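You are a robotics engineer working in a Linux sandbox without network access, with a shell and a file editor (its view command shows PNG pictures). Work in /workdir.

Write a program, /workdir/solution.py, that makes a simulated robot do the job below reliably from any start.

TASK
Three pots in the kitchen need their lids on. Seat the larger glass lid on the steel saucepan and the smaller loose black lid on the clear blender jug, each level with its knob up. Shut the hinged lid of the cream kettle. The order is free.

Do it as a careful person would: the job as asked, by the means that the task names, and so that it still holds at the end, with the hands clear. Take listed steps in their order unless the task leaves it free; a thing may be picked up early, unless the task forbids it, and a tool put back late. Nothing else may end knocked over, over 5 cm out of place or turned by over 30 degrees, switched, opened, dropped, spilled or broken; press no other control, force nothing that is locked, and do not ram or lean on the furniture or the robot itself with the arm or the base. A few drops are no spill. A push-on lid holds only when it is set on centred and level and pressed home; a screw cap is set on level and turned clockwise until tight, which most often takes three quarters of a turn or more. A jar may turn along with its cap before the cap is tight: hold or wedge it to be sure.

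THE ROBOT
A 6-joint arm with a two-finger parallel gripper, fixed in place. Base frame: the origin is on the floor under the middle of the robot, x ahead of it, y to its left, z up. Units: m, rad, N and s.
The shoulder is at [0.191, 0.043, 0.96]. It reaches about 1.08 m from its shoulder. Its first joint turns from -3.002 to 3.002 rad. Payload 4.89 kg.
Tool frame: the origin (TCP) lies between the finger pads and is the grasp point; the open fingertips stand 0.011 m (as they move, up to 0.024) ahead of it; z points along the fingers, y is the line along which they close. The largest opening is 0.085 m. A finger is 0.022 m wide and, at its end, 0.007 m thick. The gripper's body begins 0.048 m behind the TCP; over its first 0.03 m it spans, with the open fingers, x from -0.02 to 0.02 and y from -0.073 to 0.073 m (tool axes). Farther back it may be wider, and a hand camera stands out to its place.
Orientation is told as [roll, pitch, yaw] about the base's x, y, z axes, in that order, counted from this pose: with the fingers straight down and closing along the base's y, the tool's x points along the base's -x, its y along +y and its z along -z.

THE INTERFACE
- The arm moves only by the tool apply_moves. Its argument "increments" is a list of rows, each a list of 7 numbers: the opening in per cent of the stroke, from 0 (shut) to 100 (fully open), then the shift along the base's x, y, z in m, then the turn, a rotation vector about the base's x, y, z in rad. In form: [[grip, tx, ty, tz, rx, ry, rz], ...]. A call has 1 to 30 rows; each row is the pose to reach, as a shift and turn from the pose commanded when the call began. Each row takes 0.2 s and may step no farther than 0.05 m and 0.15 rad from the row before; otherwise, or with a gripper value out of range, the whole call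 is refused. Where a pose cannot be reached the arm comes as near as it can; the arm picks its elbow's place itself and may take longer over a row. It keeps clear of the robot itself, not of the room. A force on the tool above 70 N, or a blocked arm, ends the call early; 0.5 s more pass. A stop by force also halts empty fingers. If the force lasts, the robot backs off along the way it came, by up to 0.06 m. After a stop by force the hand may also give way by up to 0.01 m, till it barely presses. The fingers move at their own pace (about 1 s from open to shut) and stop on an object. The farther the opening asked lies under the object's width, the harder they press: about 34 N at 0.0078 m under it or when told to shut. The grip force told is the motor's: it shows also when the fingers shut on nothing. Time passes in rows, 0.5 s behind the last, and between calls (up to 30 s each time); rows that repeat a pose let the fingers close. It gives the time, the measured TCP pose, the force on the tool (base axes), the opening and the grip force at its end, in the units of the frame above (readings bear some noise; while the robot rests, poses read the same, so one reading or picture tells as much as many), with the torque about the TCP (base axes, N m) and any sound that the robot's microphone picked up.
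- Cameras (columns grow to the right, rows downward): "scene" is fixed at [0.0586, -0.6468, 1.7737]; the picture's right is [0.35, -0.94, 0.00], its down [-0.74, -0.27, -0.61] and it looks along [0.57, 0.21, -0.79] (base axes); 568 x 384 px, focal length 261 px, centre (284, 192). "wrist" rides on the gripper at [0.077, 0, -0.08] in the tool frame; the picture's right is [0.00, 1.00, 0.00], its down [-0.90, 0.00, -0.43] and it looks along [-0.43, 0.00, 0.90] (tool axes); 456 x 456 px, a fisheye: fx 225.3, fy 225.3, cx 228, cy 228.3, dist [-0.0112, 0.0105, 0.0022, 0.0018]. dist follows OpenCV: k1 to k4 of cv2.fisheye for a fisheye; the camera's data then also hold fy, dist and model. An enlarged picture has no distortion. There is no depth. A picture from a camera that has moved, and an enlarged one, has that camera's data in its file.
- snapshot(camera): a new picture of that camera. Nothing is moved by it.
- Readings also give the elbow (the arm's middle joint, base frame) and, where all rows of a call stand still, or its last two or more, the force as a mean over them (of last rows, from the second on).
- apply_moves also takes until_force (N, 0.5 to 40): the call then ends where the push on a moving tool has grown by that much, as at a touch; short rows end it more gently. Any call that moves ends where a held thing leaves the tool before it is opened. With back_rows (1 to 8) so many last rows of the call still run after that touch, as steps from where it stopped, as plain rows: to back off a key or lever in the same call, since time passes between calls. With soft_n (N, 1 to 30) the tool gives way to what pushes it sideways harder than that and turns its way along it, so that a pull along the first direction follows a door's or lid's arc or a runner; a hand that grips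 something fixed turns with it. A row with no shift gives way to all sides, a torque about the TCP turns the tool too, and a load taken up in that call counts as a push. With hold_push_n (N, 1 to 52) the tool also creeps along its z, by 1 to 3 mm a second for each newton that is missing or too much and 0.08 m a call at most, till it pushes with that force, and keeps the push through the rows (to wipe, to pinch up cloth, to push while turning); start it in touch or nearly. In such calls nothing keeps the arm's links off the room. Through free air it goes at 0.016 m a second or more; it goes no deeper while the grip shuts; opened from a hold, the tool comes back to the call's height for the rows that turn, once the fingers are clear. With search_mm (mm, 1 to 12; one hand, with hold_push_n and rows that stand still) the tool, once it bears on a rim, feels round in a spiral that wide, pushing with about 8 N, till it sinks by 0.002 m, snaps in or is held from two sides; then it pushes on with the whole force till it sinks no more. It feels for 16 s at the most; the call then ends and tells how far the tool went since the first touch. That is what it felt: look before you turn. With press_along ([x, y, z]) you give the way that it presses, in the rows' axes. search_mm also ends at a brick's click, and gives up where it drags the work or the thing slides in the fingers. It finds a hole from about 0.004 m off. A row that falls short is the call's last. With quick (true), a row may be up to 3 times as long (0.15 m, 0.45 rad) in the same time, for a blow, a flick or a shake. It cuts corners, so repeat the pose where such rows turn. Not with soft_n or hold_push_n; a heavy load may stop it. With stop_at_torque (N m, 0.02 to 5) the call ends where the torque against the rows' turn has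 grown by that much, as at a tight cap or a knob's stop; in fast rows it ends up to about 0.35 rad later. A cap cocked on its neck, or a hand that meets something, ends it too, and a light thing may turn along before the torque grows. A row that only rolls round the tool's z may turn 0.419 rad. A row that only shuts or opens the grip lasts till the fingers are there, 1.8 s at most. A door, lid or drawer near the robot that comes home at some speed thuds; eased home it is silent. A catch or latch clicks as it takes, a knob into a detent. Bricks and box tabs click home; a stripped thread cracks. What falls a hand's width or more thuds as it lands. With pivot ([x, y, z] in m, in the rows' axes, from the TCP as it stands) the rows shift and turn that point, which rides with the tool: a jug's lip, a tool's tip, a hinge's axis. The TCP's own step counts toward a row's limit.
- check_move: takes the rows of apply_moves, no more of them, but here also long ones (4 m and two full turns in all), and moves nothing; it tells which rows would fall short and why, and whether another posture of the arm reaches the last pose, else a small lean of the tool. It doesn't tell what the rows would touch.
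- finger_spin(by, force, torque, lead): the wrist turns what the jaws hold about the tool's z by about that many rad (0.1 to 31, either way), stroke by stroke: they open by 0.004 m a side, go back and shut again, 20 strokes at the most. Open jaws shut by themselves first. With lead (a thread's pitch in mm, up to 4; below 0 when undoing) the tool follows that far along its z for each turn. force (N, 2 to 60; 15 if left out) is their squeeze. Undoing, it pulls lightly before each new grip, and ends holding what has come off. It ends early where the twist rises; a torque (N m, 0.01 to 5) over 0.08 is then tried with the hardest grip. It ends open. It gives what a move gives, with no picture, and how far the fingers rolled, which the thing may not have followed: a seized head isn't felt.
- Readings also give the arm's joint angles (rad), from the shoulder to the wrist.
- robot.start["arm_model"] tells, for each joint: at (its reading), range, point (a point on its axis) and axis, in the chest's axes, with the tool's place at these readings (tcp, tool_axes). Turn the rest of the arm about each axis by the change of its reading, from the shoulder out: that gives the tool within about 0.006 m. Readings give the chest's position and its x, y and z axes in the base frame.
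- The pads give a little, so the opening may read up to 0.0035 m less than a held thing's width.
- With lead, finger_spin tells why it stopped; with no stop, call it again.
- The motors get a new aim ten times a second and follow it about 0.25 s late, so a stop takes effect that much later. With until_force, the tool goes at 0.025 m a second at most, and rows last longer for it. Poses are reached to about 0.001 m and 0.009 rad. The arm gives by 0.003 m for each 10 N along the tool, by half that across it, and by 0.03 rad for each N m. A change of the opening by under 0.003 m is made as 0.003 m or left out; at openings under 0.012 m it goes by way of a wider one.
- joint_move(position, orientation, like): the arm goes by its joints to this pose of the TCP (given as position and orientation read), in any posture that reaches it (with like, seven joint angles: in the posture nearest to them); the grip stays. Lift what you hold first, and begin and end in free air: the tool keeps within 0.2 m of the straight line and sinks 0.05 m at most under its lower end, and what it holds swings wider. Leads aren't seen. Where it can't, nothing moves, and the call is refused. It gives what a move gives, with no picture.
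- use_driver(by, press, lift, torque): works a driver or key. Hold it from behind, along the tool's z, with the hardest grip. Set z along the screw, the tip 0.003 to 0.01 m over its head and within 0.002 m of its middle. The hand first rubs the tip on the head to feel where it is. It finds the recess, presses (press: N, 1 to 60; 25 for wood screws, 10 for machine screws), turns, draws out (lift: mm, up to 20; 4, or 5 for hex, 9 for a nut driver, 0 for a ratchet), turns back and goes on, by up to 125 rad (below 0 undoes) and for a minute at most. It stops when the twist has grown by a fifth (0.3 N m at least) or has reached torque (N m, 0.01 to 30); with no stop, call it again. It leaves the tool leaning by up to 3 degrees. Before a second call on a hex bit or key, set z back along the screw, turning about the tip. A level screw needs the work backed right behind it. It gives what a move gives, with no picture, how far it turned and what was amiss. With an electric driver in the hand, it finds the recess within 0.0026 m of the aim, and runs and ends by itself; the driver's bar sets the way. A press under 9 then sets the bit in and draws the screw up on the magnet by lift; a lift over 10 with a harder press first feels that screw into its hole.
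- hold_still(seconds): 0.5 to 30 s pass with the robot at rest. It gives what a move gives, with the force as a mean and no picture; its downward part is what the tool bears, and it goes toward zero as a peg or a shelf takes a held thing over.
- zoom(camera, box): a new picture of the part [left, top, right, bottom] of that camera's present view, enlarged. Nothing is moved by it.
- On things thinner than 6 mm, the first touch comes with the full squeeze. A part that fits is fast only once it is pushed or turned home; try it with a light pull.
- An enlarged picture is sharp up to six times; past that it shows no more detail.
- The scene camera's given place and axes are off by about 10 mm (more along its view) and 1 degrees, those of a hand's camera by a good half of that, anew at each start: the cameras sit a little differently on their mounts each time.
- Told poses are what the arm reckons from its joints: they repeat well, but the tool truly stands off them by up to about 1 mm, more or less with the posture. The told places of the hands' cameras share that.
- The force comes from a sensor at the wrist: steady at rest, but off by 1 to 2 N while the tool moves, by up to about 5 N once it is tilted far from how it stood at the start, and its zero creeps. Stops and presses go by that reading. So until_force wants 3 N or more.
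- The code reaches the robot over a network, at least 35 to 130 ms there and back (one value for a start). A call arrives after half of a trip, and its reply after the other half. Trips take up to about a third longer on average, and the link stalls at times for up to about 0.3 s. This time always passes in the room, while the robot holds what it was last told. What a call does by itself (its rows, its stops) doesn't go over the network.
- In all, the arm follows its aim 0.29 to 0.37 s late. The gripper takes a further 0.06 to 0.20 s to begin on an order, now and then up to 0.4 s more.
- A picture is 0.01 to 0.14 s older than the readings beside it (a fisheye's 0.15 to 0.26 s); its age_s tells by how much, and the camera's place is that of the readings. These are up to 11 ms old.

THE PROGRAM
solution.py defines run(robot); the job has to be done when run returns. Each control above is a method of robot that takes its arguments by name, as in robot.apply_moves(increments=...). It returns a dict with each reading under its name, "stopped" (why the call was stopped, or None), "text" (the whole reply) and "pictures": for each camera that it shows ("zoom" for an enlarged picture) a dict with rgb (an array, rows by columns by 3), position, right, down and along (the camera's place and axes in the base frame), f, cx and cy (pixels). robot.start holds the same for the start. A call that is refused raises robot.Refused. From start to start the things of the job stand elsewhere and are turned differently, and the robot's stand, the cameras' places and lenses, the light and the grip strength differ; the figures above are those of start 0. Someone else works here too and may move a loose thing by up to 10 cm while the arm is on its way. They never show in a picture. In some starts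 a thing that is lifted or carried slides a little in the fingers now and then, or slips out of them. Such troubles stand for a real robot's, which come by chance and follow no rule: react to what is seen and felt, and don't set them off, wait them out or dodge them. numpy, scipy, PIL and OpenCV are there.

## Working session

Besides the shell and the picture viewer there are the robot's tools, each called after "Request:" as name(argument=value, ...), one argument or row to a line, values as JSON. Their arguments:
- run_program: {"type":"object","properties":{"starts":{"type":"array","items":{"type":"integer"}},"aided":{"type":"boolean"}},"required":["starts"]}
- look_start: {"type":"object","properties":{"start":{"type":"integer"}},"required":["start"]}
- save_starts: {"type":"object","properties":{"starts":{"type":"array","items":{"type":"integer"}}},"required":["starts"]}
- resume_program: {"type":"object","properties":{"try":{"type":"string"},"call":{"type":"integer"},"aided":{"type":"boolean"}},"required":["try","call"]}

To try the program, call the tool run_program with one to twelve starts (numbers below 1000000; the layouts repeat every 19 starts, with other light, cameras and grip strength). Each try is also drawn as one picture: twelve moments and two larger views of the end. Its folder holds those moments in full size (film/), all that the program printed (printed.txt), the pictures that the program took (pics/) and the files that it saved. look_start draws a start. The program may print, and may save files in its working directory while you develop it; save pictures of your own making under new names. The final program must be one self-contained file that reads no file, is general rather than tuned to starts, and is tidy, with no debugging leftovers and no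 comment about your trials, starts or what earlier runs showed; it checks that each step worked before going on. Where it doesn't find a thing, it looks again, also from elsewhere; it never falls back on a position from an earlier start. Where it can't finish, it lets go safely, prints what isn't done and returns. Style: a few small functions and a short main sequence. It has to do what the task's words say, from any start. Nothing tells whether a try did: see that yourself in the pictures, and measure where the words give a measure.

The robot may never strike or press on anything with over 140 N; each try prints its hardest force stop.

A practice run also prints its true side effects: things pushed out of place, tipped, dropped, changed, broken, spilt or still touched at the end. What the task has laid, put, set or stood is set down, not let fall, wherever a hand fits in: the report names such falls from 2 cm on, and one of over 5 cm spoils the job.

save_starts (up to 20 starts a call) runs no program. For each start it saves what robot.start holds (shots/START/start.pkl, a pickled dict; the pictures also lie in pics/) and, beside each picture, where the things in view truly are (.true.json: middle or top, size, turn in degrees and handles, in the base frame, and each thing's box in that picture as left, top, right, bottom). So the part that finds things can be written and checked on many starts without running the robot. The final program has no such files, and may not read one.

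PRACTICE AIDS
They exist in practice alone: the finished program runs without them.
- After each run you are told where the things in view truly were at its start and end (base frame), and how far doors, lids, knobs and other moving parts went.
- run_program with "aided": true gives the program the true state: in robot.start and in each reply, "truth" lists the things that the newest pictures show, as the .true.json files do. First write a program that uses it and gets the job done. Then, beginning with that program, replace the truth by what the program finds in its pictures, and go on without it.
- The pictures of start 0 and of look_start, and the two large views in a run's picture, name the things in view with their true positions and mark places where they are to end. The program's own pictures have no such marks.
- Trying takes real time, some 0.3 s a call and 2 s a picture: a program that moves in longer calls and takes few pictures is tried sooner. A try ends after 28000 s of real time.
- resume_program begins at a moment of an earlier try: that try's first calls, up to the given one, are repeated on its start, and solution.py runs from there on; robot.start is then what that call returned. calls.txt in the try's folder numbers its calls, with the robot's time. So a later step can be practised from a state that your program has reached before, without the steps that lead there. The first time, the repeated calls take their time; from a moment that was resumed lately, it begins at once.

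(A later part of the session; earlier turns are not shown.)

View /workdir/pics/m_scene0.png

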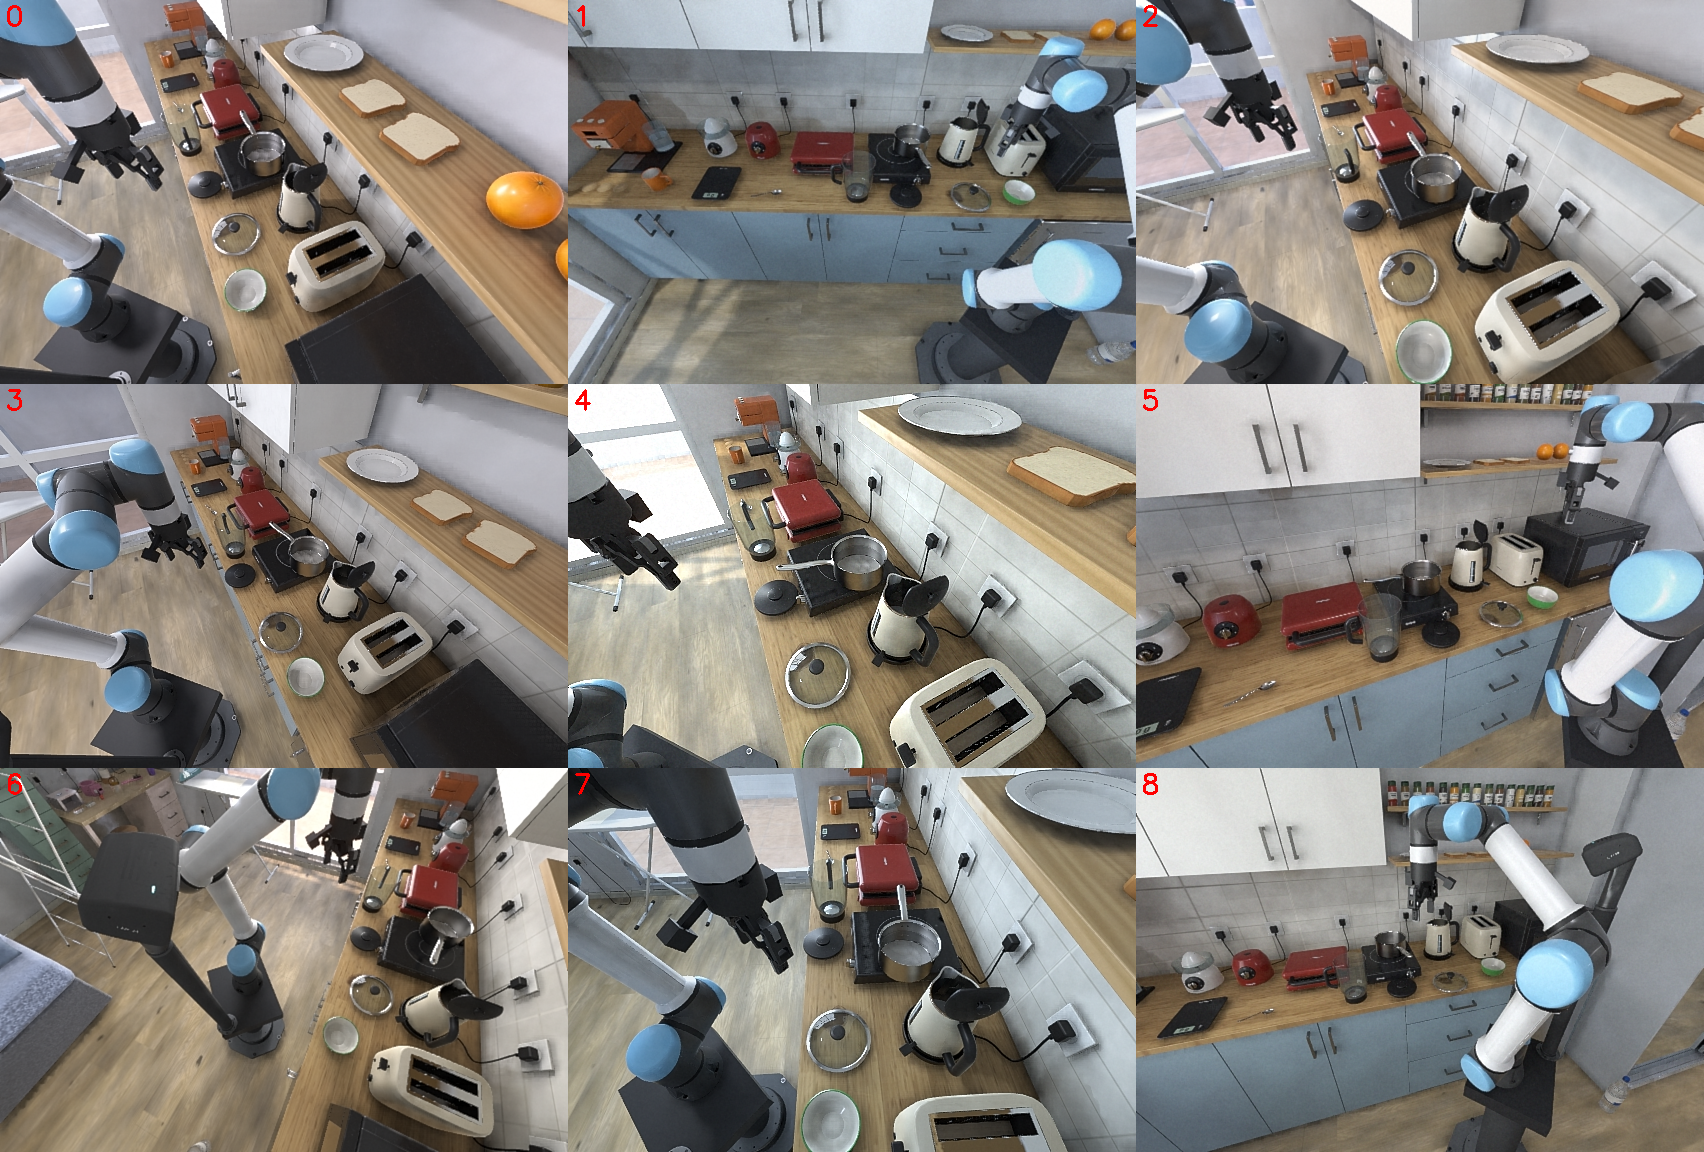

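View /workdir/pics/m_scene1.png

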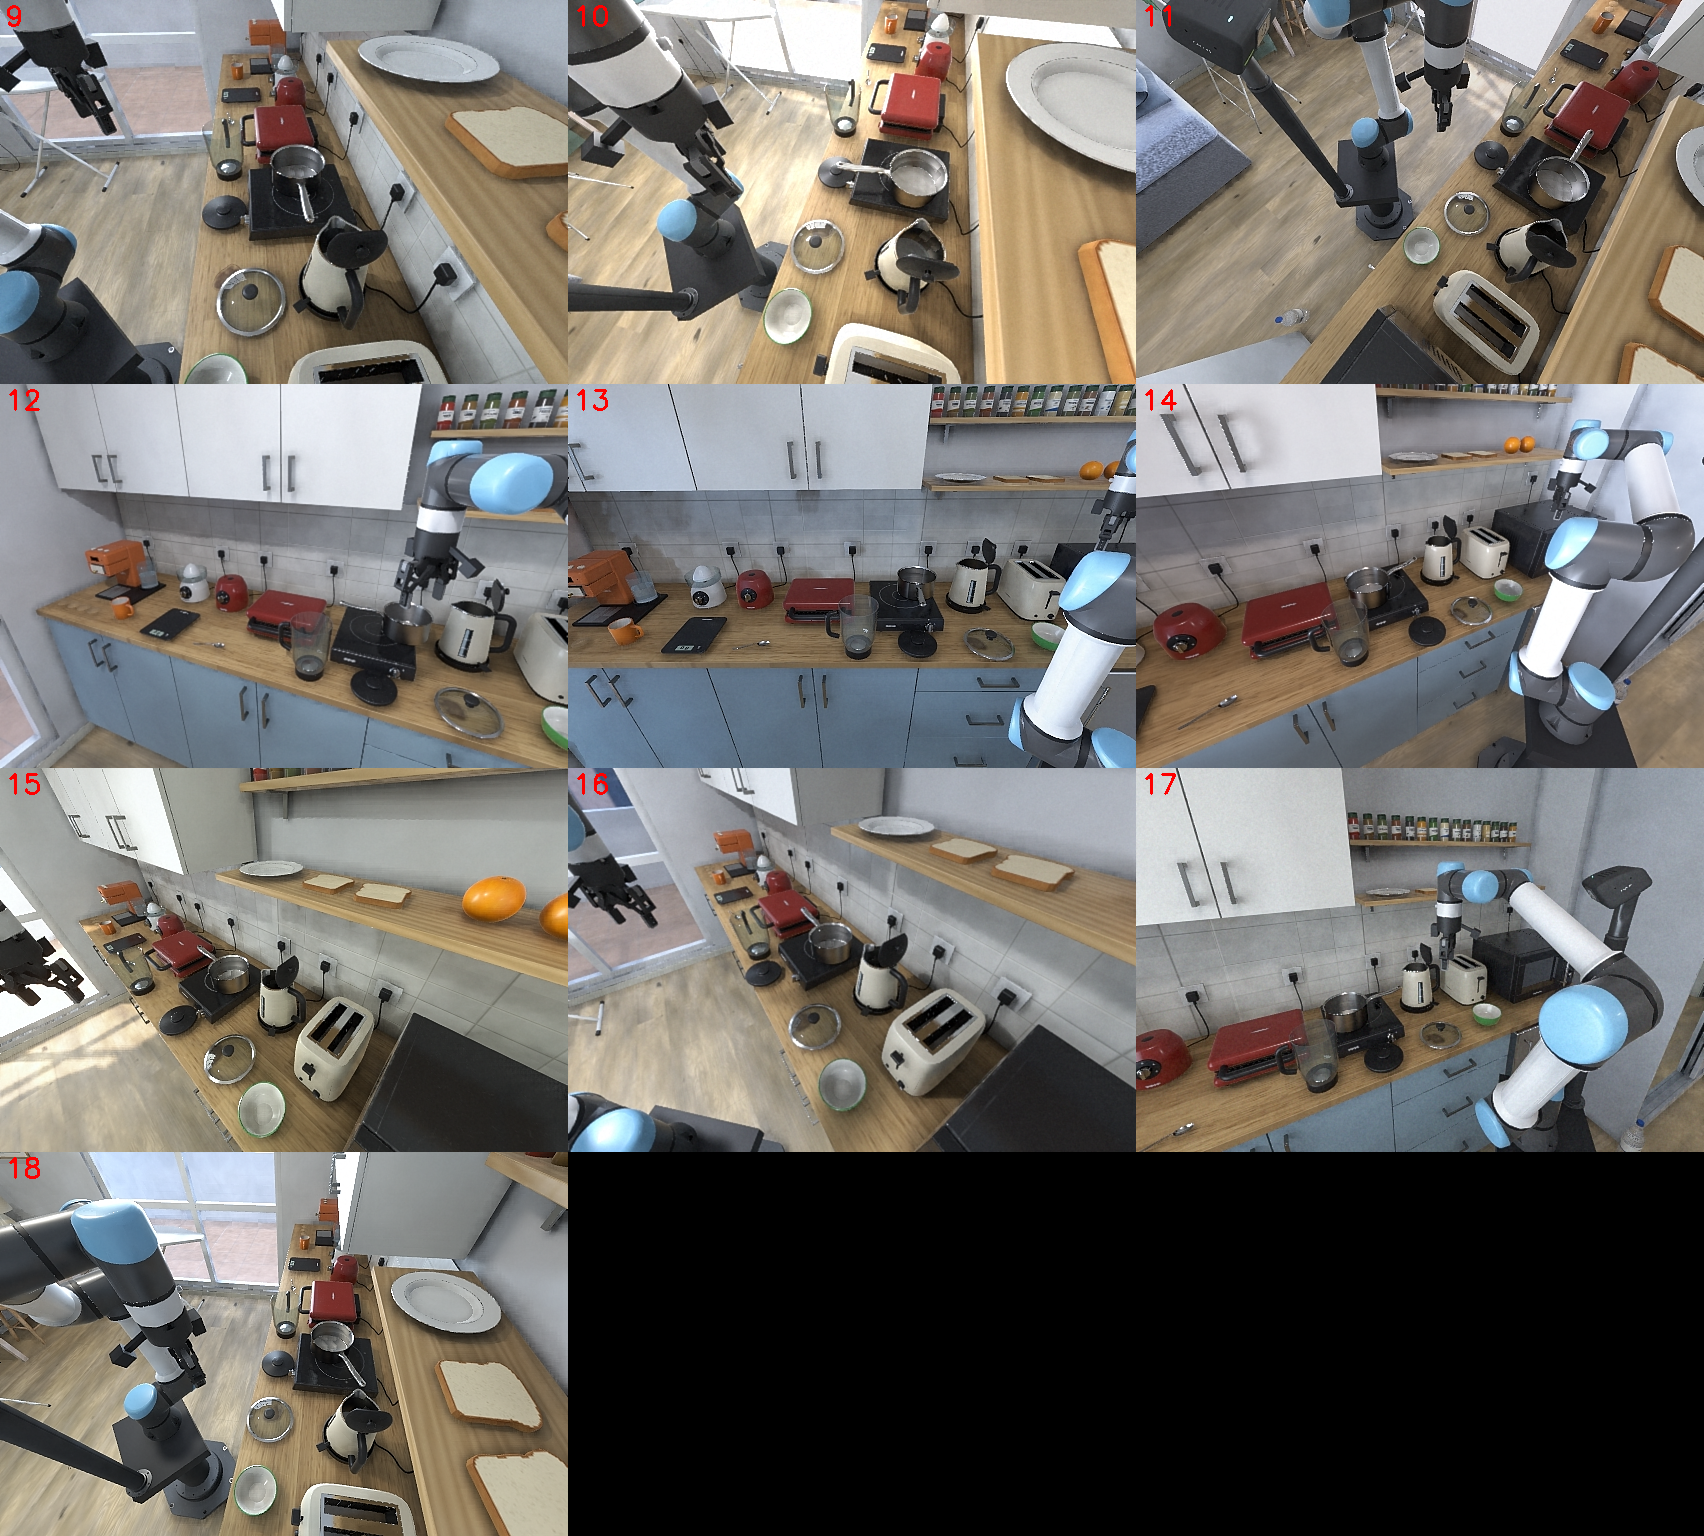

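View /workdir/pics/m_wrist0.png

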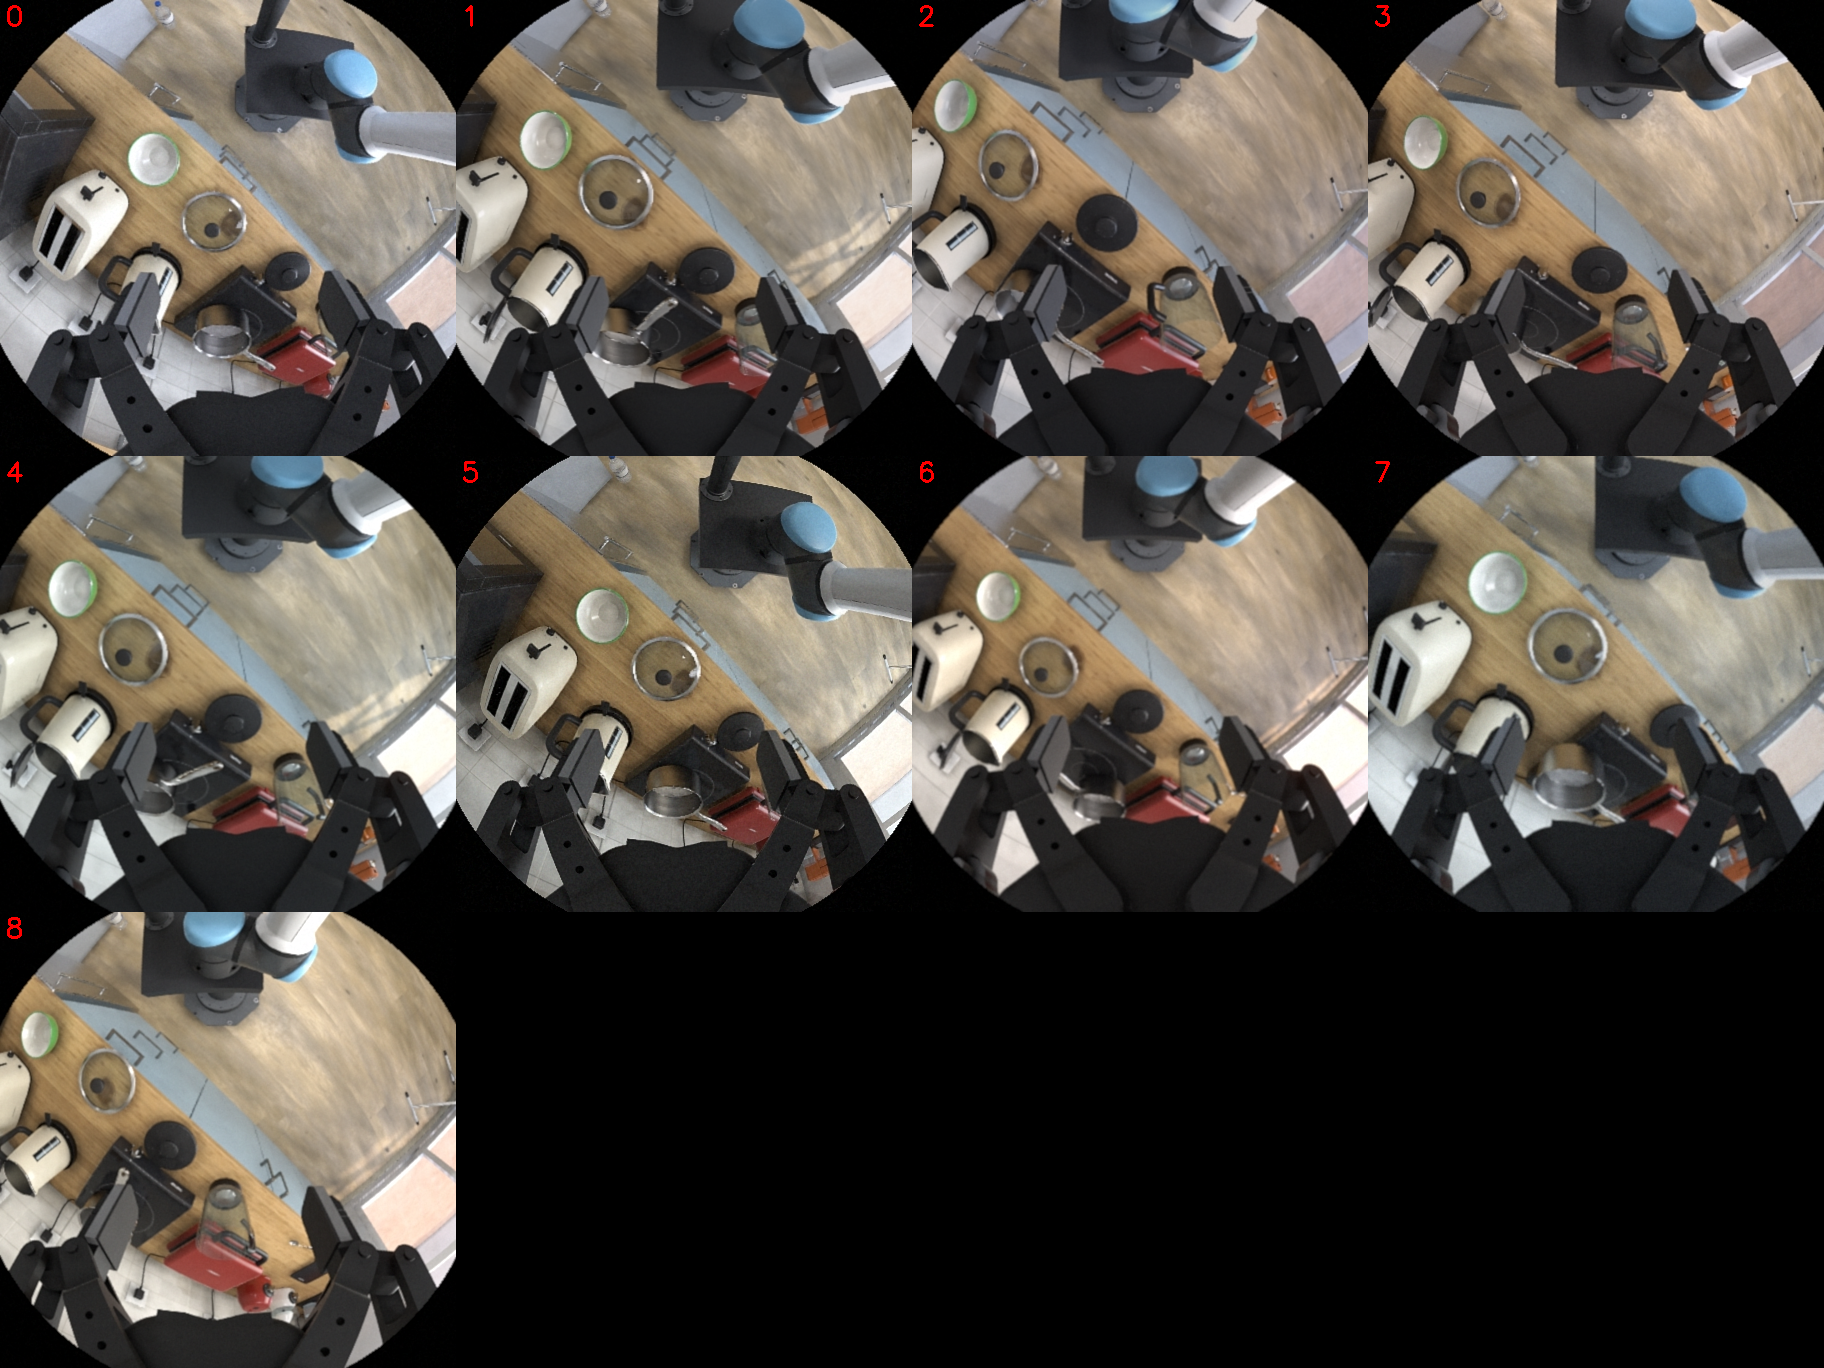

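```bash
cd /workdir; python3 -c "
import json,pickle,numpy as np
np.set_printoptions(precision=3,suppress=True,linewidth=200)
for i in range(19):
    d=pickle.load(open(f'shots/{i}/start.pkl','rb'))
    T={}
    for c in ['scene','wrist']:
        for t in json.load(open(f'shots/{i}/pics/000_{c}.true.json'))['things']: T[t['name']]=t
    s=d['pictures']['scene'];w=d['pictures']['wrist']
    print('==',i,d['position'],d['orientation'],d['joint angles'],d['chest position'],'scene',s['position'],s['f'],s['rgb'].shape,'wrist',w['f'],w['rgb'].shape,w.get('model'))
    for n,t in T.items(): print('   ',n,{k:v for k,v in t.items() if k not in('name','box','moves','tilt')})
"
```

```text
== 0 [0.2859, -0.2621, 1.3909] [-0.002, 0.0, 0.0] [-1.257, -0.187, 0.0, 1.049, 0.864, 1.571, -1.257] [-0.0, -0.0001, 0.9599] scene [ 0.059 -0.647  1.774] 261.3 (384, 568, 3) wrist 225.3 (456, 456, 3) fisheye
    saucepan lid {'centre': [0.46, -0.31, 0.929], 'size': [0.18, 0.18, 0.058], 'yaw': -170.0, 'foot_top_z': [0.9, 0.958], 'handles': [[0.46, -0.31, 0.952]]}
    saucepan {'centre': [0.844, -0.231, 1.014], 'size': [0.344, 0.178, 0.097], 'yaw': 45.0, 'foot_top_z': [0.965, 1.062], 'handles': [[0.921, -0.154, 1.05]]}
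    blender lid {'centre': [0.622, -0.085, 0.919], 'size': [0.148, 0.144, 0.039], 'yaw': -135.0, 'foot_top_z': [0.9, 0.939], 'handles': [[0.622, -0.085, 0.933]]}
    blender jug {'centre': [0.784, 0.088, 1.003], 'size': [0.19, 0.136, 0.205], 'yaw': -134.0, 'foot_top_z': [0.9, 1.105], 'handles': [[0.726, 0.028, 1.027]]}
    kettle lid {'centre': [0.589, -0.54, 1.172], 'handles': [[0.574, -0.555, 1.192]], 'axis': [0.71, -0.71, 0.0], 'pivot': [0.583, -0.545, 1.115], 'now': 82.0, 'shut_open': [0.0, 82.0]}
== 1 [0.358, -0.1498, 1.3022] [0.0, 0.0, 0.0] [-0.88, -0.339, 0.0, 1.422, 1.084, 1.571, -0.88] [0.0, -0.0, 0.96] scene [0.228 0.643 1.775] 258.6 (384, 568, 3) wrist 225.3 (456, 456, 3) fisheye
    saucepan lid {'centre': [0.417, -0.305, 0.929], 'size': [0.18, 0.18, 0.058], 'yaw': 162.0, 'foot_top_z': [0.9, 0.958], 'handles': [[0.417, -0.305, 0.952]]}
    saucepan {'centre': [0.725, -0.268, 1.014], 'size': [0.344, 0.178, 0.097], 'yaw': 143.0, 'foot_top_z': [0.965, 1.062], 'handles': [[0.638, -0.203, 1.05]]}
    blender lid {'centre': [0.622, -0.085, 0.919], 'size': [0.148, 0.144, 0.039], 'yaw': -135.0, 'foot_top_z': [0.9, 0.939], 'handles': [[0.622, -0.085, 0.933]]}
    blender jug {'centre': [0.803, 0.081, 1.003], 'size': [0.19, 0.136, 0.205], 'yaw': 45.0, 'foot_top_z': [0.9, 1.105], 'handles': [[0.861, 0.14, 1.027]]}
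    kettle lid {'centre': [0.589, -0.54, 1.172], 'handles': [[0.574, -0.555, 1.192]], 'axis': [0.71, -0.71, 0.0], 'pivot': [0.583, -0.545, 1.115], 'now': 82.0, 'shut_open': [0.0, 82.0]}
== 2 [0.3878, -0.0031, 1.3015] [0.0, 0.002, -0.002] [-0.429, -0.351, 0.0, 1.431, 1.079, 1.571, -0.428] [0.0, 0.0001, 0.96] scene [ 0.06  -0.496  1.615] 249.5 (384, 568, 3) wrist 225.3 (456, 456, 3) fisheye
    saucepan lid {'centre': [0.379, -0.327, 0.929], 'size': [0.18, 0.18, 0.058], 'yaw': 79.0, 'foot_top_z': [0.9, 0.958], 'handles': [[0.379, -0.327, 0.952]]}
    saucepan {'centre': [0.773, -0.231, 1.014], 'size': [0.344, 0.178, 0.097], 'yaw': 45.0, 'foot_top_z': [0.965, 1.062], 'handles': [[0.85, -0.154, 1.05]]}
    blender lid {'centre': [0.53, -0.08, 0.919], 'size': [0.148, 0.144, 0.039], 'yaw': -131.0, 'foot_top_z': [0.9, 0.939], 'handles': [[0.53, -0.08, 0.933]]}
    blender jug {'centre': [0.696, 0.088, 1.003], 'size': [0.19, 0.136, 0.205], 'yaw': -126.0, 'foot_top_z': [0.9, 1.105], 'handles': [[0.647, 0.021, 1.027]]}
    kettle lid {'centre': [0.519, -0.54, 1.172], 'handles': [[0.503, -0.555, 1.192]], 'axis': [0.71, -0.71, 0.0], 'pivot': [0.512, -0.545, 1.115], 'now': 82.0, 'shut_open': [0.0, 82.0]}
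    induction plate heat dial {'centre': [0.56, -0.178, 0.937], 'handles': [[0.561, -0.179, 0.937]], 'axis': [-0.69, 0.69, 0.22], 'pivot': [0.567, -0.185, 0.934], 'now': 210.0, 'shut_open': [210.0, 0.0]}
== 3 [0.3712, -0.1129, 1.3018] [0.0, 0.0, 0.002] [-0.766, -0.344, 0.0, 1.426, 1.082, 1.571, -0.766] [-0.0, -0.0001, 0.9602] scene [ 0.059 -0.497  1.774] 228.5 (384, 568, 3) wrist 225.3 (456, 456, 3) fisheye
    saucepan lid {'centre': [0.426, -0.378, 0.929], 'size': [0.18, 0.18, 0.058], 'yaw': -9.0, 'foot_top_z': [0.9, 0.958], 'handles': [[0.426, -0.378, 0.952]]}
    saucepan {'centre': [0.809, -0.323, 1.014], 'size': [0.344, 0.178, 0.097], 'yaw': 62.0, 'foot_top_z': [0.965, 1.062], 'handles': [[0.861, -0.227, 1.05]]}
    blender lid {'centre': [0.636, -0.103, 0.919], 'size': [0.148, 0.144, 0.039], 'yaw': 46.0, 'foot_top_z': [0.9, 0.939], 'handles': [[0.636, -0.103, 0.933]]}
    blender jug {'centre': [0.803, 0.011, 1.003], 'size': [0.19, 0.136, 0.205], 'yaw': 45.0, 'foot_top_z': [0.9, 1.105], 'handles': [[0.861, 0.069, 1.027]]}
    kettle lid {'centre': [0.589, -0.611, 1.172], 'handles': [[0.574, -0.625, 1.192]], 'axis': [0.71, -0.71, 0.0], 'pivot': [0.583, -0.616, 1.115], 'now': 82.0, 'shut_open': [0.0, 82.0]}
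== 4 [0.3745, -0.1014, 1.3023] [0.0, 0.0, 0.0] [-0.73, -0.346, 0.0, 1.428, 1.082, 1.571, -0.73] [-0.0, -0.0001, 0.9599] scene [ 0.23  -0.497  1.615] 248.0 (384, 568, 3) wrist 225.3 (456, 456, 3) fisheye
    saucepan lid {'centre': [0.441, -0.327, 0.929], 'size': [0.18, 0.18, 0.058], 'yaw': -105.0, 'foot_top_z': [0.9, 0.958], 'handles': [[0.441, -0.327, 0.952]]}
    saucepan {'centre': [0.737, -0.256, 1.014], 'size': [0.344, 0.178, 0.097], 'yaw': 126.0, 'foot_top_z': [0.965, 1.062], 'handles': [[0.673, -0.167, 1.05]]}
    blender lid {'centre': [0.622, -0.085, 0.919], 'size': [0.148, 0.144, 0.039], 'yaw': -135.0, 'foot_top_z': [0.9, 0.939], 'handles': [[0.622, -0.085, 0.933]]}
    blender jug {'centre': [0.824, 0.113, 1.003], 'size': [0.19, 0.136, 0.205], 'yaw': 52.0, 'foot_top_z': [0.9, 1.105], 'handles': [[0.875, 0.178, 1.027]]}
    kettle lid {'centre': [0.589, -0.54, 1.172], 'handles': [[0.574, -0.555, 1.192]], 'axis': [0.71, -0.71, 0.0], 'pivot': [0.583, -0.545, 1.115], 'now': 82.0, 'shut_open': [0.0, 82.0]}
== 5 [0.2887, -0.2594, 1.3633] [0.0, 0.0, 0.0] [-1.246, -0.23, 0.0, 1.169, 0.937, 1.571, -1.246] [-0.0, -0.0, 0.9598] scene [0.405 0.638 1.618] 259.0 (384, 568, 3) wrist 225.3 (456, 456, 3) fisheye
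    saucepan lid {'centre': [0.428, -0.306, 0.929], 'size': [0.18, 0.18, 0.058], 'yaw': -28.0, 'foot_top_z': [0.9, 0.958], 'handles': [[0.428, -0.306, 0.952]]}
    saucepan {'centre': [0.844, -0.231, 1.014], 'size': [0.344, 0.178, 0.097], 'yaw': 45.0, 'foot_top_z': [0.965, 1.062], 'handles': [[0.921, -0.154, 1.05]]}
    blender lid {'centre': [0.622, -0.085, 0.919], 'size': [0.148, 0.144, 0.039], 'yaw': -135.0, 'foot_top_z': [0.9, 0.939], 'handles': [[0.622, -0.085, 0.933]]}
    blender jug {'centre': [0.803, 0.081, 1.003], 'size': [0.19, 0.136, 0.205], 'yaw': 45.0, 'foot_top_z': [0.9, 1.105], 'handles': [[0.861, 0.14, 1.027]]}
    kettle lid {'centre': [0.589, -0.54, 1.172], 'handles': [[0.574, -0.555, 1.192]], 'axis': [0.71, -0.71, 0.0], 'pivot': [0.583, -0.545, 1.115], 'now': 82.0, 'shut_open': [0.0, 82.0]}
== 6 [0.3851, -0.0472, 1.3726] [0.0, 0.0, 0.0] [-0.564, -0.255, 0.0, 1.155, 0.901, 1.571, -0.564] [-0.0001, -0.0, 0.9599] scene [ 0.053 -0.492  1.773] 215.9 (384, 568, 3) wrist 225.3 (456, 456, 3) fisheye
    saucepan lid {'centre': [0.526, -0.305, 0.929], 'size': [0.18, 0.18, 0.058], 'yaw': -56.0, 'foot_top_z': [0.9, 0.958], 'handles': [[0.526, -0.305, 0.952]]}
    saucepan {'centre': [0.877, -0.222, 1.014], 'size': [0.344, 0.178, 0.097], 'yaw': -147.0, 'foot_top_z': [0.965, 1.062], 'handles': [[0.785, -0.281, 1.05]]}
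    blender lid {'centre': [0.658, -0.049, 0.919], 'size': [0.148, 0.144, 0.039], 'yaw': -135.0, 'foot_top_z': [0.9, 0.939], 'handles': [[0.658, -0.049, 0.933]]}
    blender jug {'centre': [0.836, 0.152, 1.003], 'size': [0.19, 0.136, 0.205], 'yaw': 41.0, 'foot_top_z': [0.9, 1.105], 'handles': [[0.899, 0.206, 1.027]]}
    kettle lid {'centre': [0.625, -0.505, 1.172], 'handles': [[0.609, -0.519, 1.192]], 'axis': [0.71, -0.71, 0.0], 'pivot': [0.618, -0.51, 1.115], 'now': 82.0, 'shut_open': [0.0, 82.0]}
== 7 [0.3274, -0.2087, 1.3026] [-0.002, 0.0, 0.0] [-1.07, -0.326, 0.0, 1.415, 1.091, 1.571, -1.07] [-0.0, -0.0001, 0.9599] scene [ 0.227 -0.494  1.614] 256.2 (384, 568, 3) wrist 225.3 (456, 456, 3) fisheye
    saucepan lid {'centre': [0.395, -0.278, 0.929], 'size': [0.18, 0.18, 0.058], 'yaw': 31.0, 'foot_top_z': [0.9, 0.958], 'handles': [[0.395, -0.278, 0.952]]}
    saucepan {'centre': [0.765, -0.222, 1.014], 'size': [0.344, 0.178, 0.097], 'yaw': 41.0, 'foot_top_z': [0.965, 1.062], 'handles': [[0.847, -0.15, 1.05]]}
    blender lid {'centre': [0.611, 0.004, 0.919], 'size': [0.148, 0.144, 0.039], 'yaw': -139.0, 'foot_top_z': [0.9, 0.939], 'handles': [[0.611, 0.004, 0.933]]}
    blender jug {'centre': [0.767, 0.117, 1.003], 'size': [0.19, 0.136, 0.205], 'yaw': 45.0, 'foot_top_z': [0.9, 1.105], 'handles': [[0.826, 0.176, 1.027]]}
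    kettle lid {'centre': [0.554, -0.505, 1.172], 'handles': [[0.539, -0.519, 1.192]], 'axis': [0.71, -0.71, 0.0], 'pivot': [0.548, -0.51, 1.115], 'now': 82.0, 'shut_open': [0.0, 82.0]}
    bowl {'centre': [0.239, -0.409, 0.931], 'size': [0.13, 0.127, 0.061], 'yaw': -135.0, 'foot_top_z': [0.9, 0.961]}
== 8 [0.3866, 0.0249, 1.3725] [0.0, 0.0, 0.002] [-0.346, -0.258, 0.0, 1.159, 0.901, 1.571, -0.346] [-0.0002, -0.0, 0.96] scene [0.056 0.639 1.618] 235.7 (384, 568, 3) wrist 225.3 (456, 456, 3) fisheye
    saucepan lid {'centre': [0.403, -0.29, 0.929], 'size': [0.18, 0.18, 0.058], 'yaw': -52.0, 'foot_top_z': [0.9, 0.958], 'handles': [[0.403, -0.29, 0.952]]}
    saucepan {'centre': [0.72, -0.283, 1.014], 'size': [0.344, 0.178, 0.097], 'yaw': 148.0, 'foot_top_z': [0.965, 1.062], 'handles': [[0.627, -0.225, 1.05]]}
    blender lid {'centre': [0.587, -0.12, 0.919], 'size': [0.148, 0.144, 0.039], 'yaw': -135.0, 'foot_top_z': [0.9, 0.939], 'handles': [[0.587, -0.12, 0.933]]}
    blender jug {'centre': [0.767, 0.046, 1.003], 'size': [0.19, 0.136, 0.205], 'yaw': 45.0, 'foot_top_z': [0.9, 1.105], 'handles': [[0.826, 0.105, 1.027]]}
    kettle lid {'centre': [0.554, -0.575, 1.172], 'handles': [[0.539, -0.59, 1.192]], 'axis': [0.71, -0.71, 0.0], 'pivot': [0.548, -0.581, 1.115], 'now': 82.0, 'shut_open': [0.0, 82.0]}
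== 9 [0.3759, -0.0981, 1.3497] [0.003, 0.002, -0.003] [-0.719, -0.283, 0.0, 1.246, 0.96, 1.569, -0.717] [0.0, 0.0001, 0.9601] scene [ 0.228 -0.643  1.615] 267.9 (384, 568, 3) wrist 225.3 (456, 456, 3) fisheye
    saucepan lid {'centre': [0.429, -0.392, 0.929], 'size': [0.18, 0.18, 0.058], 'yaw': 123.0, 'foot_top_z': [0.9, 0.958], 'handles': [[0.429, -0.392, 0.952]]}
    saucepan {'centre': [0.76, -0.304, 1.014], 'size': [0.344, 0.178, 0.097], 'yaw': -136.0, 'foot_top_z': [0.965, 1.062], 'handles': [[0.681, -0.379, 1.05]]}
    blender lid {'centre': [0.587, -0.12, 0.919], 'size': [0.148, 0.144, 0.039], 'yaw': -135.0, 'foot_top_z': [0.9, 0.939], 'handles': [[0.587, -0.12, 0.933]]}
    blender jug {'centre': [0.767, 0.046, 1.003], 'size': [0.19, 0.136, 0.205], 'yaw': 45.0, 'foot_top_z': [0.9, 1.105], 'handles': [[0.826, 0.105, 1.027]]}
    kettle lid {'centre': [0.554, -0.575, 1.172], 'handles': [[0.539, -0.59, 1.192]], 'axis': [0.71, -0.71, 0.0], 'pivot': [0.548, -0.581, 1.115], 'now': 82.0, 'shut_open': [0.0, 82.0]}
== 10 [0.3229, -0.2151, 1.3329] [0.0, 0.0, 0.0] [-1.093, -0.288, 0.0, 1.3, 1.012, 1.569, -1.091] [0.0002, -0.0, 0.9599] scene [ 0.404 -0.494  1.613] 212.6 (384, 568, 3) wrist 225.3 (456, 456, 3) fisheye
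    saucepan lid {'centre': [0.391, -0.268, 0.929], 'size': [0.18, 0.18, 0.058], 'yaw': -73.0, 'foot_top_z': [0.9, 0.958], 'handles': [[0.391, -0.268, 0.952]]}
    saucepan {'centre': [0.702, -0.221, 1.014], 'size': [0.344, 0.178, 0.097], 'yaw': 143.0, 'foot_top_z': [0.965, 1.062], 'handles': [[0.615, -0.155, 1.05]]}
    blender lid {'centre': [0.587, -0.049, 0.919], 'size': [0.148, 0.144, 0.039], 'yaw': -135.0, 'foot_top_z': [0.9, 0.939], 'handles': [[0.587, -0.049, 0.933]]}
    blender jug {'centre': [0.759, 0.16, 1.003], 'size': [0.19, 0.136, 0.205], 'yaw': 39.0, 'foot_top_z': [0.9, 1.105], 'handles': [[0.824, 0.212, 1.027]]}
    kettle lid {'centre': [0.554, -0.505, 1.172], 'handles': [[0.539, -0.519, 1.192]], 'axis': [0.71, -0.71, 0.0], 'pivot': [0.548, -0.51, 1.115], 'now': 82.0, 'shut_open': [0.0, 82.0]}
== 11 [0.3093, -0.2344, 1.3317] [-0.002, 0.0, 0.0] [-1.157, -0.284, 0.0, 1.302, 1.019, 1.571, -1.157] [0.0001, 0.0001, 0.9599] scene [ 0.221 -0.644  1.772] 231.4 (384, 568, 3) wrist 225.3 (456, 456, 3) fisheye
    saucepan lid {'centre': [0.432, -0.365, 0.929], 'size': [0.18, 0.18, 0.058], 'yaw': 97.0, 'foot_top_z': [0.9, 0.958], 'handles': [[0.432, -0.365, 0.952]]}
    saucepan {'centre': [0.808, -0.266, 1.014], 'size': [0.344, 0.178, 0.097], 'yaw': 45.0, 'foot_top_z': [0.965, 1.062], 'handles': [[0.886, -0.189, 1.05]]}
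    blender lid {'centre': [0.587, -0.12, 0.919], 'size': [0.148, 0.144, 0.039], 'yaw': -135.0, 'foot_top_z': [0.9, 0.939], 'handles': [[0.587, -0.12, 0.933]]}
    blender jug {'centre': [0.738, 0.041, 1.003], 'size': [0.19, 0.136, 0.205], 'yaw': 45.0, 'foot_top_z': [0.9, 1.105], 'handles': [[0.798, 0.099, 1.027]]}
    kettle lid {'centre': [0.554, -0.575, 1.172], 'handles': [[0.539, -0.59, 1.192]], 'axis': [0.71, -0.71, 0.0], 'pivot': [0.548, -0.581, 1.115], 'now': 82.0, 'shut_open': [0.0, 82.0]}
== 12 [0.4326, 0.0164, 1.3349] [0.0, 0.0, 0.0] [-0.323, -0.209, 0.0, 1.241, 1.031, 1.571, -0.323] [-0.0, -0.0001, 0.9601] scene [0.063 0.494 1.619] 281.6 (384, 568, 3) wrist 225.3 (456, 456, 3) fisheye
    saucepan lid {'centre': [0.407, -0.253, 0.929], 'size': [0.18, 0.18, 0.058], 'yaw': -132.0, 'foot_top_z': [0.9, 0.958], 'handles': [[0.407, -0.253, 0.952]]}
    saucepan {'centre': [0.782, -0.243, 1.014], 'size': [0.344, 0.178, 0.097], 'yaw': 48.0, 'foot_top_z': [0.965, 1.062], 'handles': [[0.856, -0.162, 1.05]]}
    blender lid {'centre': [0.587, -0.049, 0.919], 'size': [0.148, 0.144, 0.039], 'yaw': -135.0, 'foot_top_z': [0.9, 0.939], 'handles': [[0.587, -0.049, 0.933]]}
    blender jug {'centre': [0.767, 0.117, 1.003], 'size': [0.19, 0.136, 0.205], 'yaw': 45.0, 'foot_top_z': [0.9, 1.105], 'handles': [[0.826, 0.176, 1.027]]}
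    kettle lid {'centre': [0.554, -0.505, 1.172], 'handles': [[0.539, -0.519, 1.192]], 'axis': [0.71, -0.71, 0.0], 'pivot': [0.548, -0.51, 1.115], 'now': 82.0, 'shut_open': [0.0, 82.0]}
== 13 [0.247, -0.4049, 1.3331] [0.0, 0.0, 0.0] [-1.443, -0.04, 0.0, 1.103, 1.063, 1.571, -1.443] [-0.0001, -0.0001, 0.9601] scene [0.23  0.641 1.619] 266.4 (384, 568, 3) wrist 225.3 (456, 456, 3) fisheye
    saucepan lid {'centre': [0.433, -0.288, 0.929], 'size': [0.18, 0.18, 0.058], 'yaw': 27.0, 'foot_top_z': [0.9, 0.958], 'handles': [[0.433, -0.288, 0.952]]}
    saucepan {'centre': [0.75, -0.264, 1.014], 'size': [0.344, 0.178, 0.097], 'yaw': 128.0, 'foot_top_z': [0.965, 1.062], 'handles': [[0.682, -0.179, 1.05]]}
    blender lid {'centre': [0.622, -0.085, 0.919], 'size': [0.148, 0.144, 0.039], 'yaw': -135.0, 'foot_top_z': [0.9, 0.939], 'handles': [[0.622, -0.085, 0.933]]}
    blender jug {'centre': [0.784, 0.108, 1.003], 'size': [0.19, 0.136, 0.205], 'yaw': 54.0, 'foot_top_z': [0.9, 1.105], 'handles': [[0.834, 0.175, 1.027]]}
    kettle lid {'centre': [0.589, -0.54, 1.172], 'handles': [[0.574, -0.555, 1.192]], 'axis': [0.71, -0.71, 0.0], 'pivot': [0.583, -0.546, 1.115], 'now': 82.0, 'shut_open': [0.0, 82.0]}
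    bowl {'centre': [0.274, -0.444, 0.931], 'size': [0.13, 0.127, 0.061], 'yaw': -135.0, 'foot_top_z': [0.9, 0.961]}
    toaster lever {'centre': [0.402, -0.657, 1.026], 'handles': [[0.318, -0.573, 1.063]], 'axis': [0.0, 0.0, -1.0], 'now': -0.0, 'shut_open': [0.0, 0.076]}
    toaster browning dial {'centre': [0.304, -0.601, 0.938], 'handles': [[0.303, -0.6, 0.938]], 'axis': [0.71, -0.71, 0.0], 'pivot': [0.308, -0.605, 0.938], 'now': 100.0, 'shut_open': [0.0, 250.0]}
    slice of bread {'centre': [0.507, -0.748, 1.457], 'corners': [[0.513, -0.815, 1.46], [0.574, -0.739, 1.457], [0.49, -0.681, 1.461], [0.438, -0.753, 1.46]], 'top_z': 1.463}
== 14 [0.1783, -0.5088, 1.3017] [0.0, 0.0, 0.0] [-1.602, 0.112, 0.0, 1.033, 1.145, 1.571, -1.602] [0.0, -0.0, 0.9599] scene [0.404 0.488 1.617] 231.7 (384, 568, 3) wrist 225.3 (456, 456, 3) fisheye
    saucepan lid {'centre': [0.417, -0.294, 0.929], 'size': [0.18, 0.18, 0.058], 'yaw': 63.0, 'foot_top_z': [0.9, 0.958], 'handles': [[0.417, -0.294, 0.952]]}
    saucepan {'centre': [0.799, -0.247, 1.014], 'size': [0.344, 0.178, 0.097], 'yaw': -121.0, 'foot_top_z': [0.965, 1.062], 'handles': [[0.742, -0.34, 1.05]]}
    blender lid {'centre': [0.565, -0.112, 0.919], 'size': [0.148, 0.144, 0.039], 'yaw': 145.0, 'foot_top_z': [0.9, 0.939], 'handles': [[0.565, -0.112, 0.933]]}
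    blender jug {'centre': [0.803, 0.081, 1.003], 'size': [0.19, 0.136, 0.205], 'yaw': 45.0, 'foot_top_z': [0.9, 1.105], 'handles': [[0.861, 0.14, 1.027]]}
    kettle lid {'centre': [0.589, -0.54, 1.172], 'handles': [[0.574, -0.555, 1.192]], 'axis': [0.71, -0.71, 0.0], 'pivot': [0.583, -0.546, 1.115], 'now': 82.0, 'shut_open': [0.0, 82.0]}
    microwave door {'centre': [0.037, -0.749, 1.041], 'handles': [[-0.103, -0.815, 1.041]], 'axis': [0.0, 0.0, -1.0], 'pivot': [0.148, -0.618, 1.035], 'now': 0.0, 'shut_open': [0.0, 100.0]}
    toaster lever {'centre': [0.402, -0.657, 1.026], 'handles': [[0.318, -0.573, 1.063]], 'axis': [0.0, 0.0, -1.0], 'now': -0.0, 'shut_open': [0.0, 0.076]}
    bowl {'centre': [0.274, -0.444, 0.931], 'size': [0.13, 0.127, 0.061], 'yaw': -135.0, 'foot_top_z': [0.9, 0.961]}
    toaster browning dial {'centre': [0.304, -0.601, 0.938], 'handles': [[0.303, -0.6, 0.938]], 'axis': [0.71, -0.71, 0.0], 'pivot': [0.308, -0.605, 0.938], 'now': 100.0, 'shut_open': [0.0, 250.0]}
    slice of bread {'centre': [0.507, -0.748, 1.457], 'corners': [[0.513, -0.815, 1.46], [0.574, -0.739, 1.457], [0.49, -0.681, 1.461], [0.438, -0.753, 1.46]], 'top_z': 1.463}
    toaster {'centre': [0.424, -0.679, 0.995], 'size': [0.17, 0.27, 0.19], 'yaw': -135.0, 'foot_top_z': [0.9, 1.09]}
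== 15 [0.3871, -0.0313, 1.3017] [0.0, 0.002, 0.0] [-0.515, -0.351, 0.0, 1.431, 1.08, 1.573, -0.515] [-0.0001, -0.0001, 0.96] scene [ 0.062 -0.501  1.617] 204.0 (384, 568, 3) wrist 225.3 (456, 456, 3) fisheye
    saucepan lid {'centre': [0.45, -0.323, 0.929], 'size': [0.18, 0.18, 0.058], 'yaw': 91.0, 'foot_top_z': [0.9, 0.958], 'handles': [[0.45, -0.323, 0.952]]}
    saucepan {'centre': [0.844, -0.231, 1.014], 'size': [0.344, 0.178, 0.097], 'yaw': 45.0, 'foot_top_z': [0.965, 1.062], 'handles': [[0.921, -0.154, 1.05]]}
    blender lid {'centre': [0.622, -0.085, 0.919], 'size': [0.148, 0.144, 0.039], 'yaw': -135.0, 'foot_top_z': [0.9, 0.939], 'handles': [[0.622, -0.085, 0.933]]}
    blender jug {'centre': [0.859, 0.186, 1.003], 'size': [0.19, 0.136, 0.205], 'yaw': 49.0, 'foot_top_z': [0.9, 1.105], 'handles': [[0.914, 0.249, 1.027]]}
    kettle lid {'centre': [0.589, -0.54, 1.172], 'handles': [[0.574, -0.555, 1.192]], 'axis': [0.71, -0.71, 0.0], 'pivot': [0.583, -0.546, 1.115], 'now': 82.0, 'shut_open': [0.0, 82.0]}
== 16 [0.431, 0.0996, 1.3017] [0.0, 0.0, 0.0] [-0.094, -0.222, 0.0, 1.347, 1.124, 1.571, -0.094] [0.0001, 0.0, 0.9599] scene [ 0.061 -0.498  1.615] 227.6 (384, 568, 3) wrist 225.3 (456, 456, 3) fisheye
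    saucepan lid {'centre': [0.458, -0.308, 0.929], 'size': [0.18, 0.18, 0.058], 'yaw': -6.0, 'foot_top_z': [0.9, 0.958], 'handles': [[0.458, -0.308, 0.952]]}
    saucepan {'centre': [0.844, -0.231, 1.014], 'size': [0.344, 0.178, 0.097], 'yaw': 45.0, 'foot_top_z': [0.965, 1.062], 'handles': [[0.921, -0.154, 1.05]]}
    blender lid {'centre': [0.653, -0.024, 0.919], 'size': [0.148, 0.144, 0.039], 'yaw': -45.0, 'foot_top_z': [0.9, 0.939], 'handles': [[0.653, -0.024, 0.933]]}
    blender jug {'centre': [0.803, 0.081, 1.003], 'size': [0.19, 0.136, 0.205], 'yaw': 45.0, 'foot_top_z': [0.9, 1.105], 'handles': [[0.861, 0.14, 1.027]]}
    kettle lid {'centre': [0.589, -0.54, 1.172], 'handles': [[0.574, -0.555, 1.192]], 'axis': [0.71, -0.71, 0.0], 'pivot': [0.583, -0.545, 1.115], 'now': 82.0, 'shut_open': [0.0, 82.0]}
== 17 [0.3706, -0.1164, 1.3017] [0.0, 0.002, 0.005] [-0.775, -0.342, 0.0, 1.426, 1.082, 1.571, -0.778] [-0.0, -0.0, 0.96] scene [0.224 0.637 1.62 ] 260.4 (384, 568, 3) wrist 225.3 (456, 456, 3) fisheye
    saucepan lid {'centre': [0.417, -0.252, 0.929], 'size': [0.18, 0.18, 0.058], 'yaw': -147.0, 'foot_top_z': [0.9, 0.958], 'handles': [[0.417, -0.252, 0.952]]}
    saucepan {'centre': [0.742, -0.213, 1.014], 'size': [0.344, 0.178, 0.097], 'yaw': -131.0, 'foot_top_z': [0.965, 1.062], 'handles': [[0.67, -0.295, 1.05]]}
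    blender lid {'centre': [0.587, -0.049, 0.919], 'size': [0.148, 0.144, 0.039], 'yaw': -135.0, 'foot_top_z': [0.9, 0.939], 'handles': [[0.587, -0.049, 0.933]]}
    blender jug {'centre': [0.767, 0.117, 1.003], 'size': [0.19, 0.136, 0.205], 'yaw': 45.0, 'foot_top_z': [0.9, 1.105], 'handles': [[0.826, 0.176, 1.027]]}
    kettle lid {'centre': [0.554, -0.505, 1.172], 'handles': [[0.539, -0.519, 1.192]], 'axis': [0.71, -0.71, 0.0], 'pivot': [0.548, -0.51, 1.115], 'now': 82.0, 'shut_open': [0.0, 82.0]}
    induction plate heat dial {'centre': [0.595, -0.142, 0.937], 'handles': [[0.596, -0.143, 0.937]], 'axis': [-0.69, 0.69, 0.22], 'pivot': [0.603, -0.15, 0.934], 'now': 210.0, 'shut_open': [210.0, 0.0]}
== 18 [0.2466, -0.2995, 1.376] [0.0, 0.0, 0.0] [-1.403, -0.195, 0.0, 1.103, 0.908, 1.571, -1.403] [0.0001, -0.0001, 0.9599] scene [ 0.226 -0.642  1.774] 232.2 (384, 568, 3) wrist 225.3 (456, 456, 3) fisheye
    saucepan lid {'centre': [0.41, -0.307, 0.929], 'size': [0.18, 0.18, 0.058], 'yaw': 21.0, 'foot_top_z': [0.9, 0.958], 'handles': [[0.41, -0.307, 0.952]]}
    saucepan {'centre': [0.765, -0.308, 1.014], 'size': [0.344, 0.178, 0.097], 'yaw': -110.0, 'foot_top_z': [0.965, 1.062], 'handles': [[0.727, -0.41, 1.05]]}
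    blender lid {'centre': [0.587, -0.12, 0.919], 'size': [0.148, 0.144, 0.039], 'yaw': -135.0, 'foot_top_z': [0.9, 0.939], 'handles': [[0.587, -0.12, 0.933]]}
    blender jug {'centre': [0.767, 0.046, 1.003], 'size': [0.19, 0.136, 0.205], 'yaw': 45.0, 'foot_top_z': [0.9, 1.105], 'handles': [[0.826, 0.105, 1.027]]}
    kettle lid {'centre': [0.554, -0.575, 1.172], 'handles': [[0.539, -0.59, 1.192]], 'axis': [0.71, -0.71, 0.0], 'pivot': [0.548, -0.581, 1.115], 'now': 82.0, 'shut_open': [0.0, 82.0]}
```

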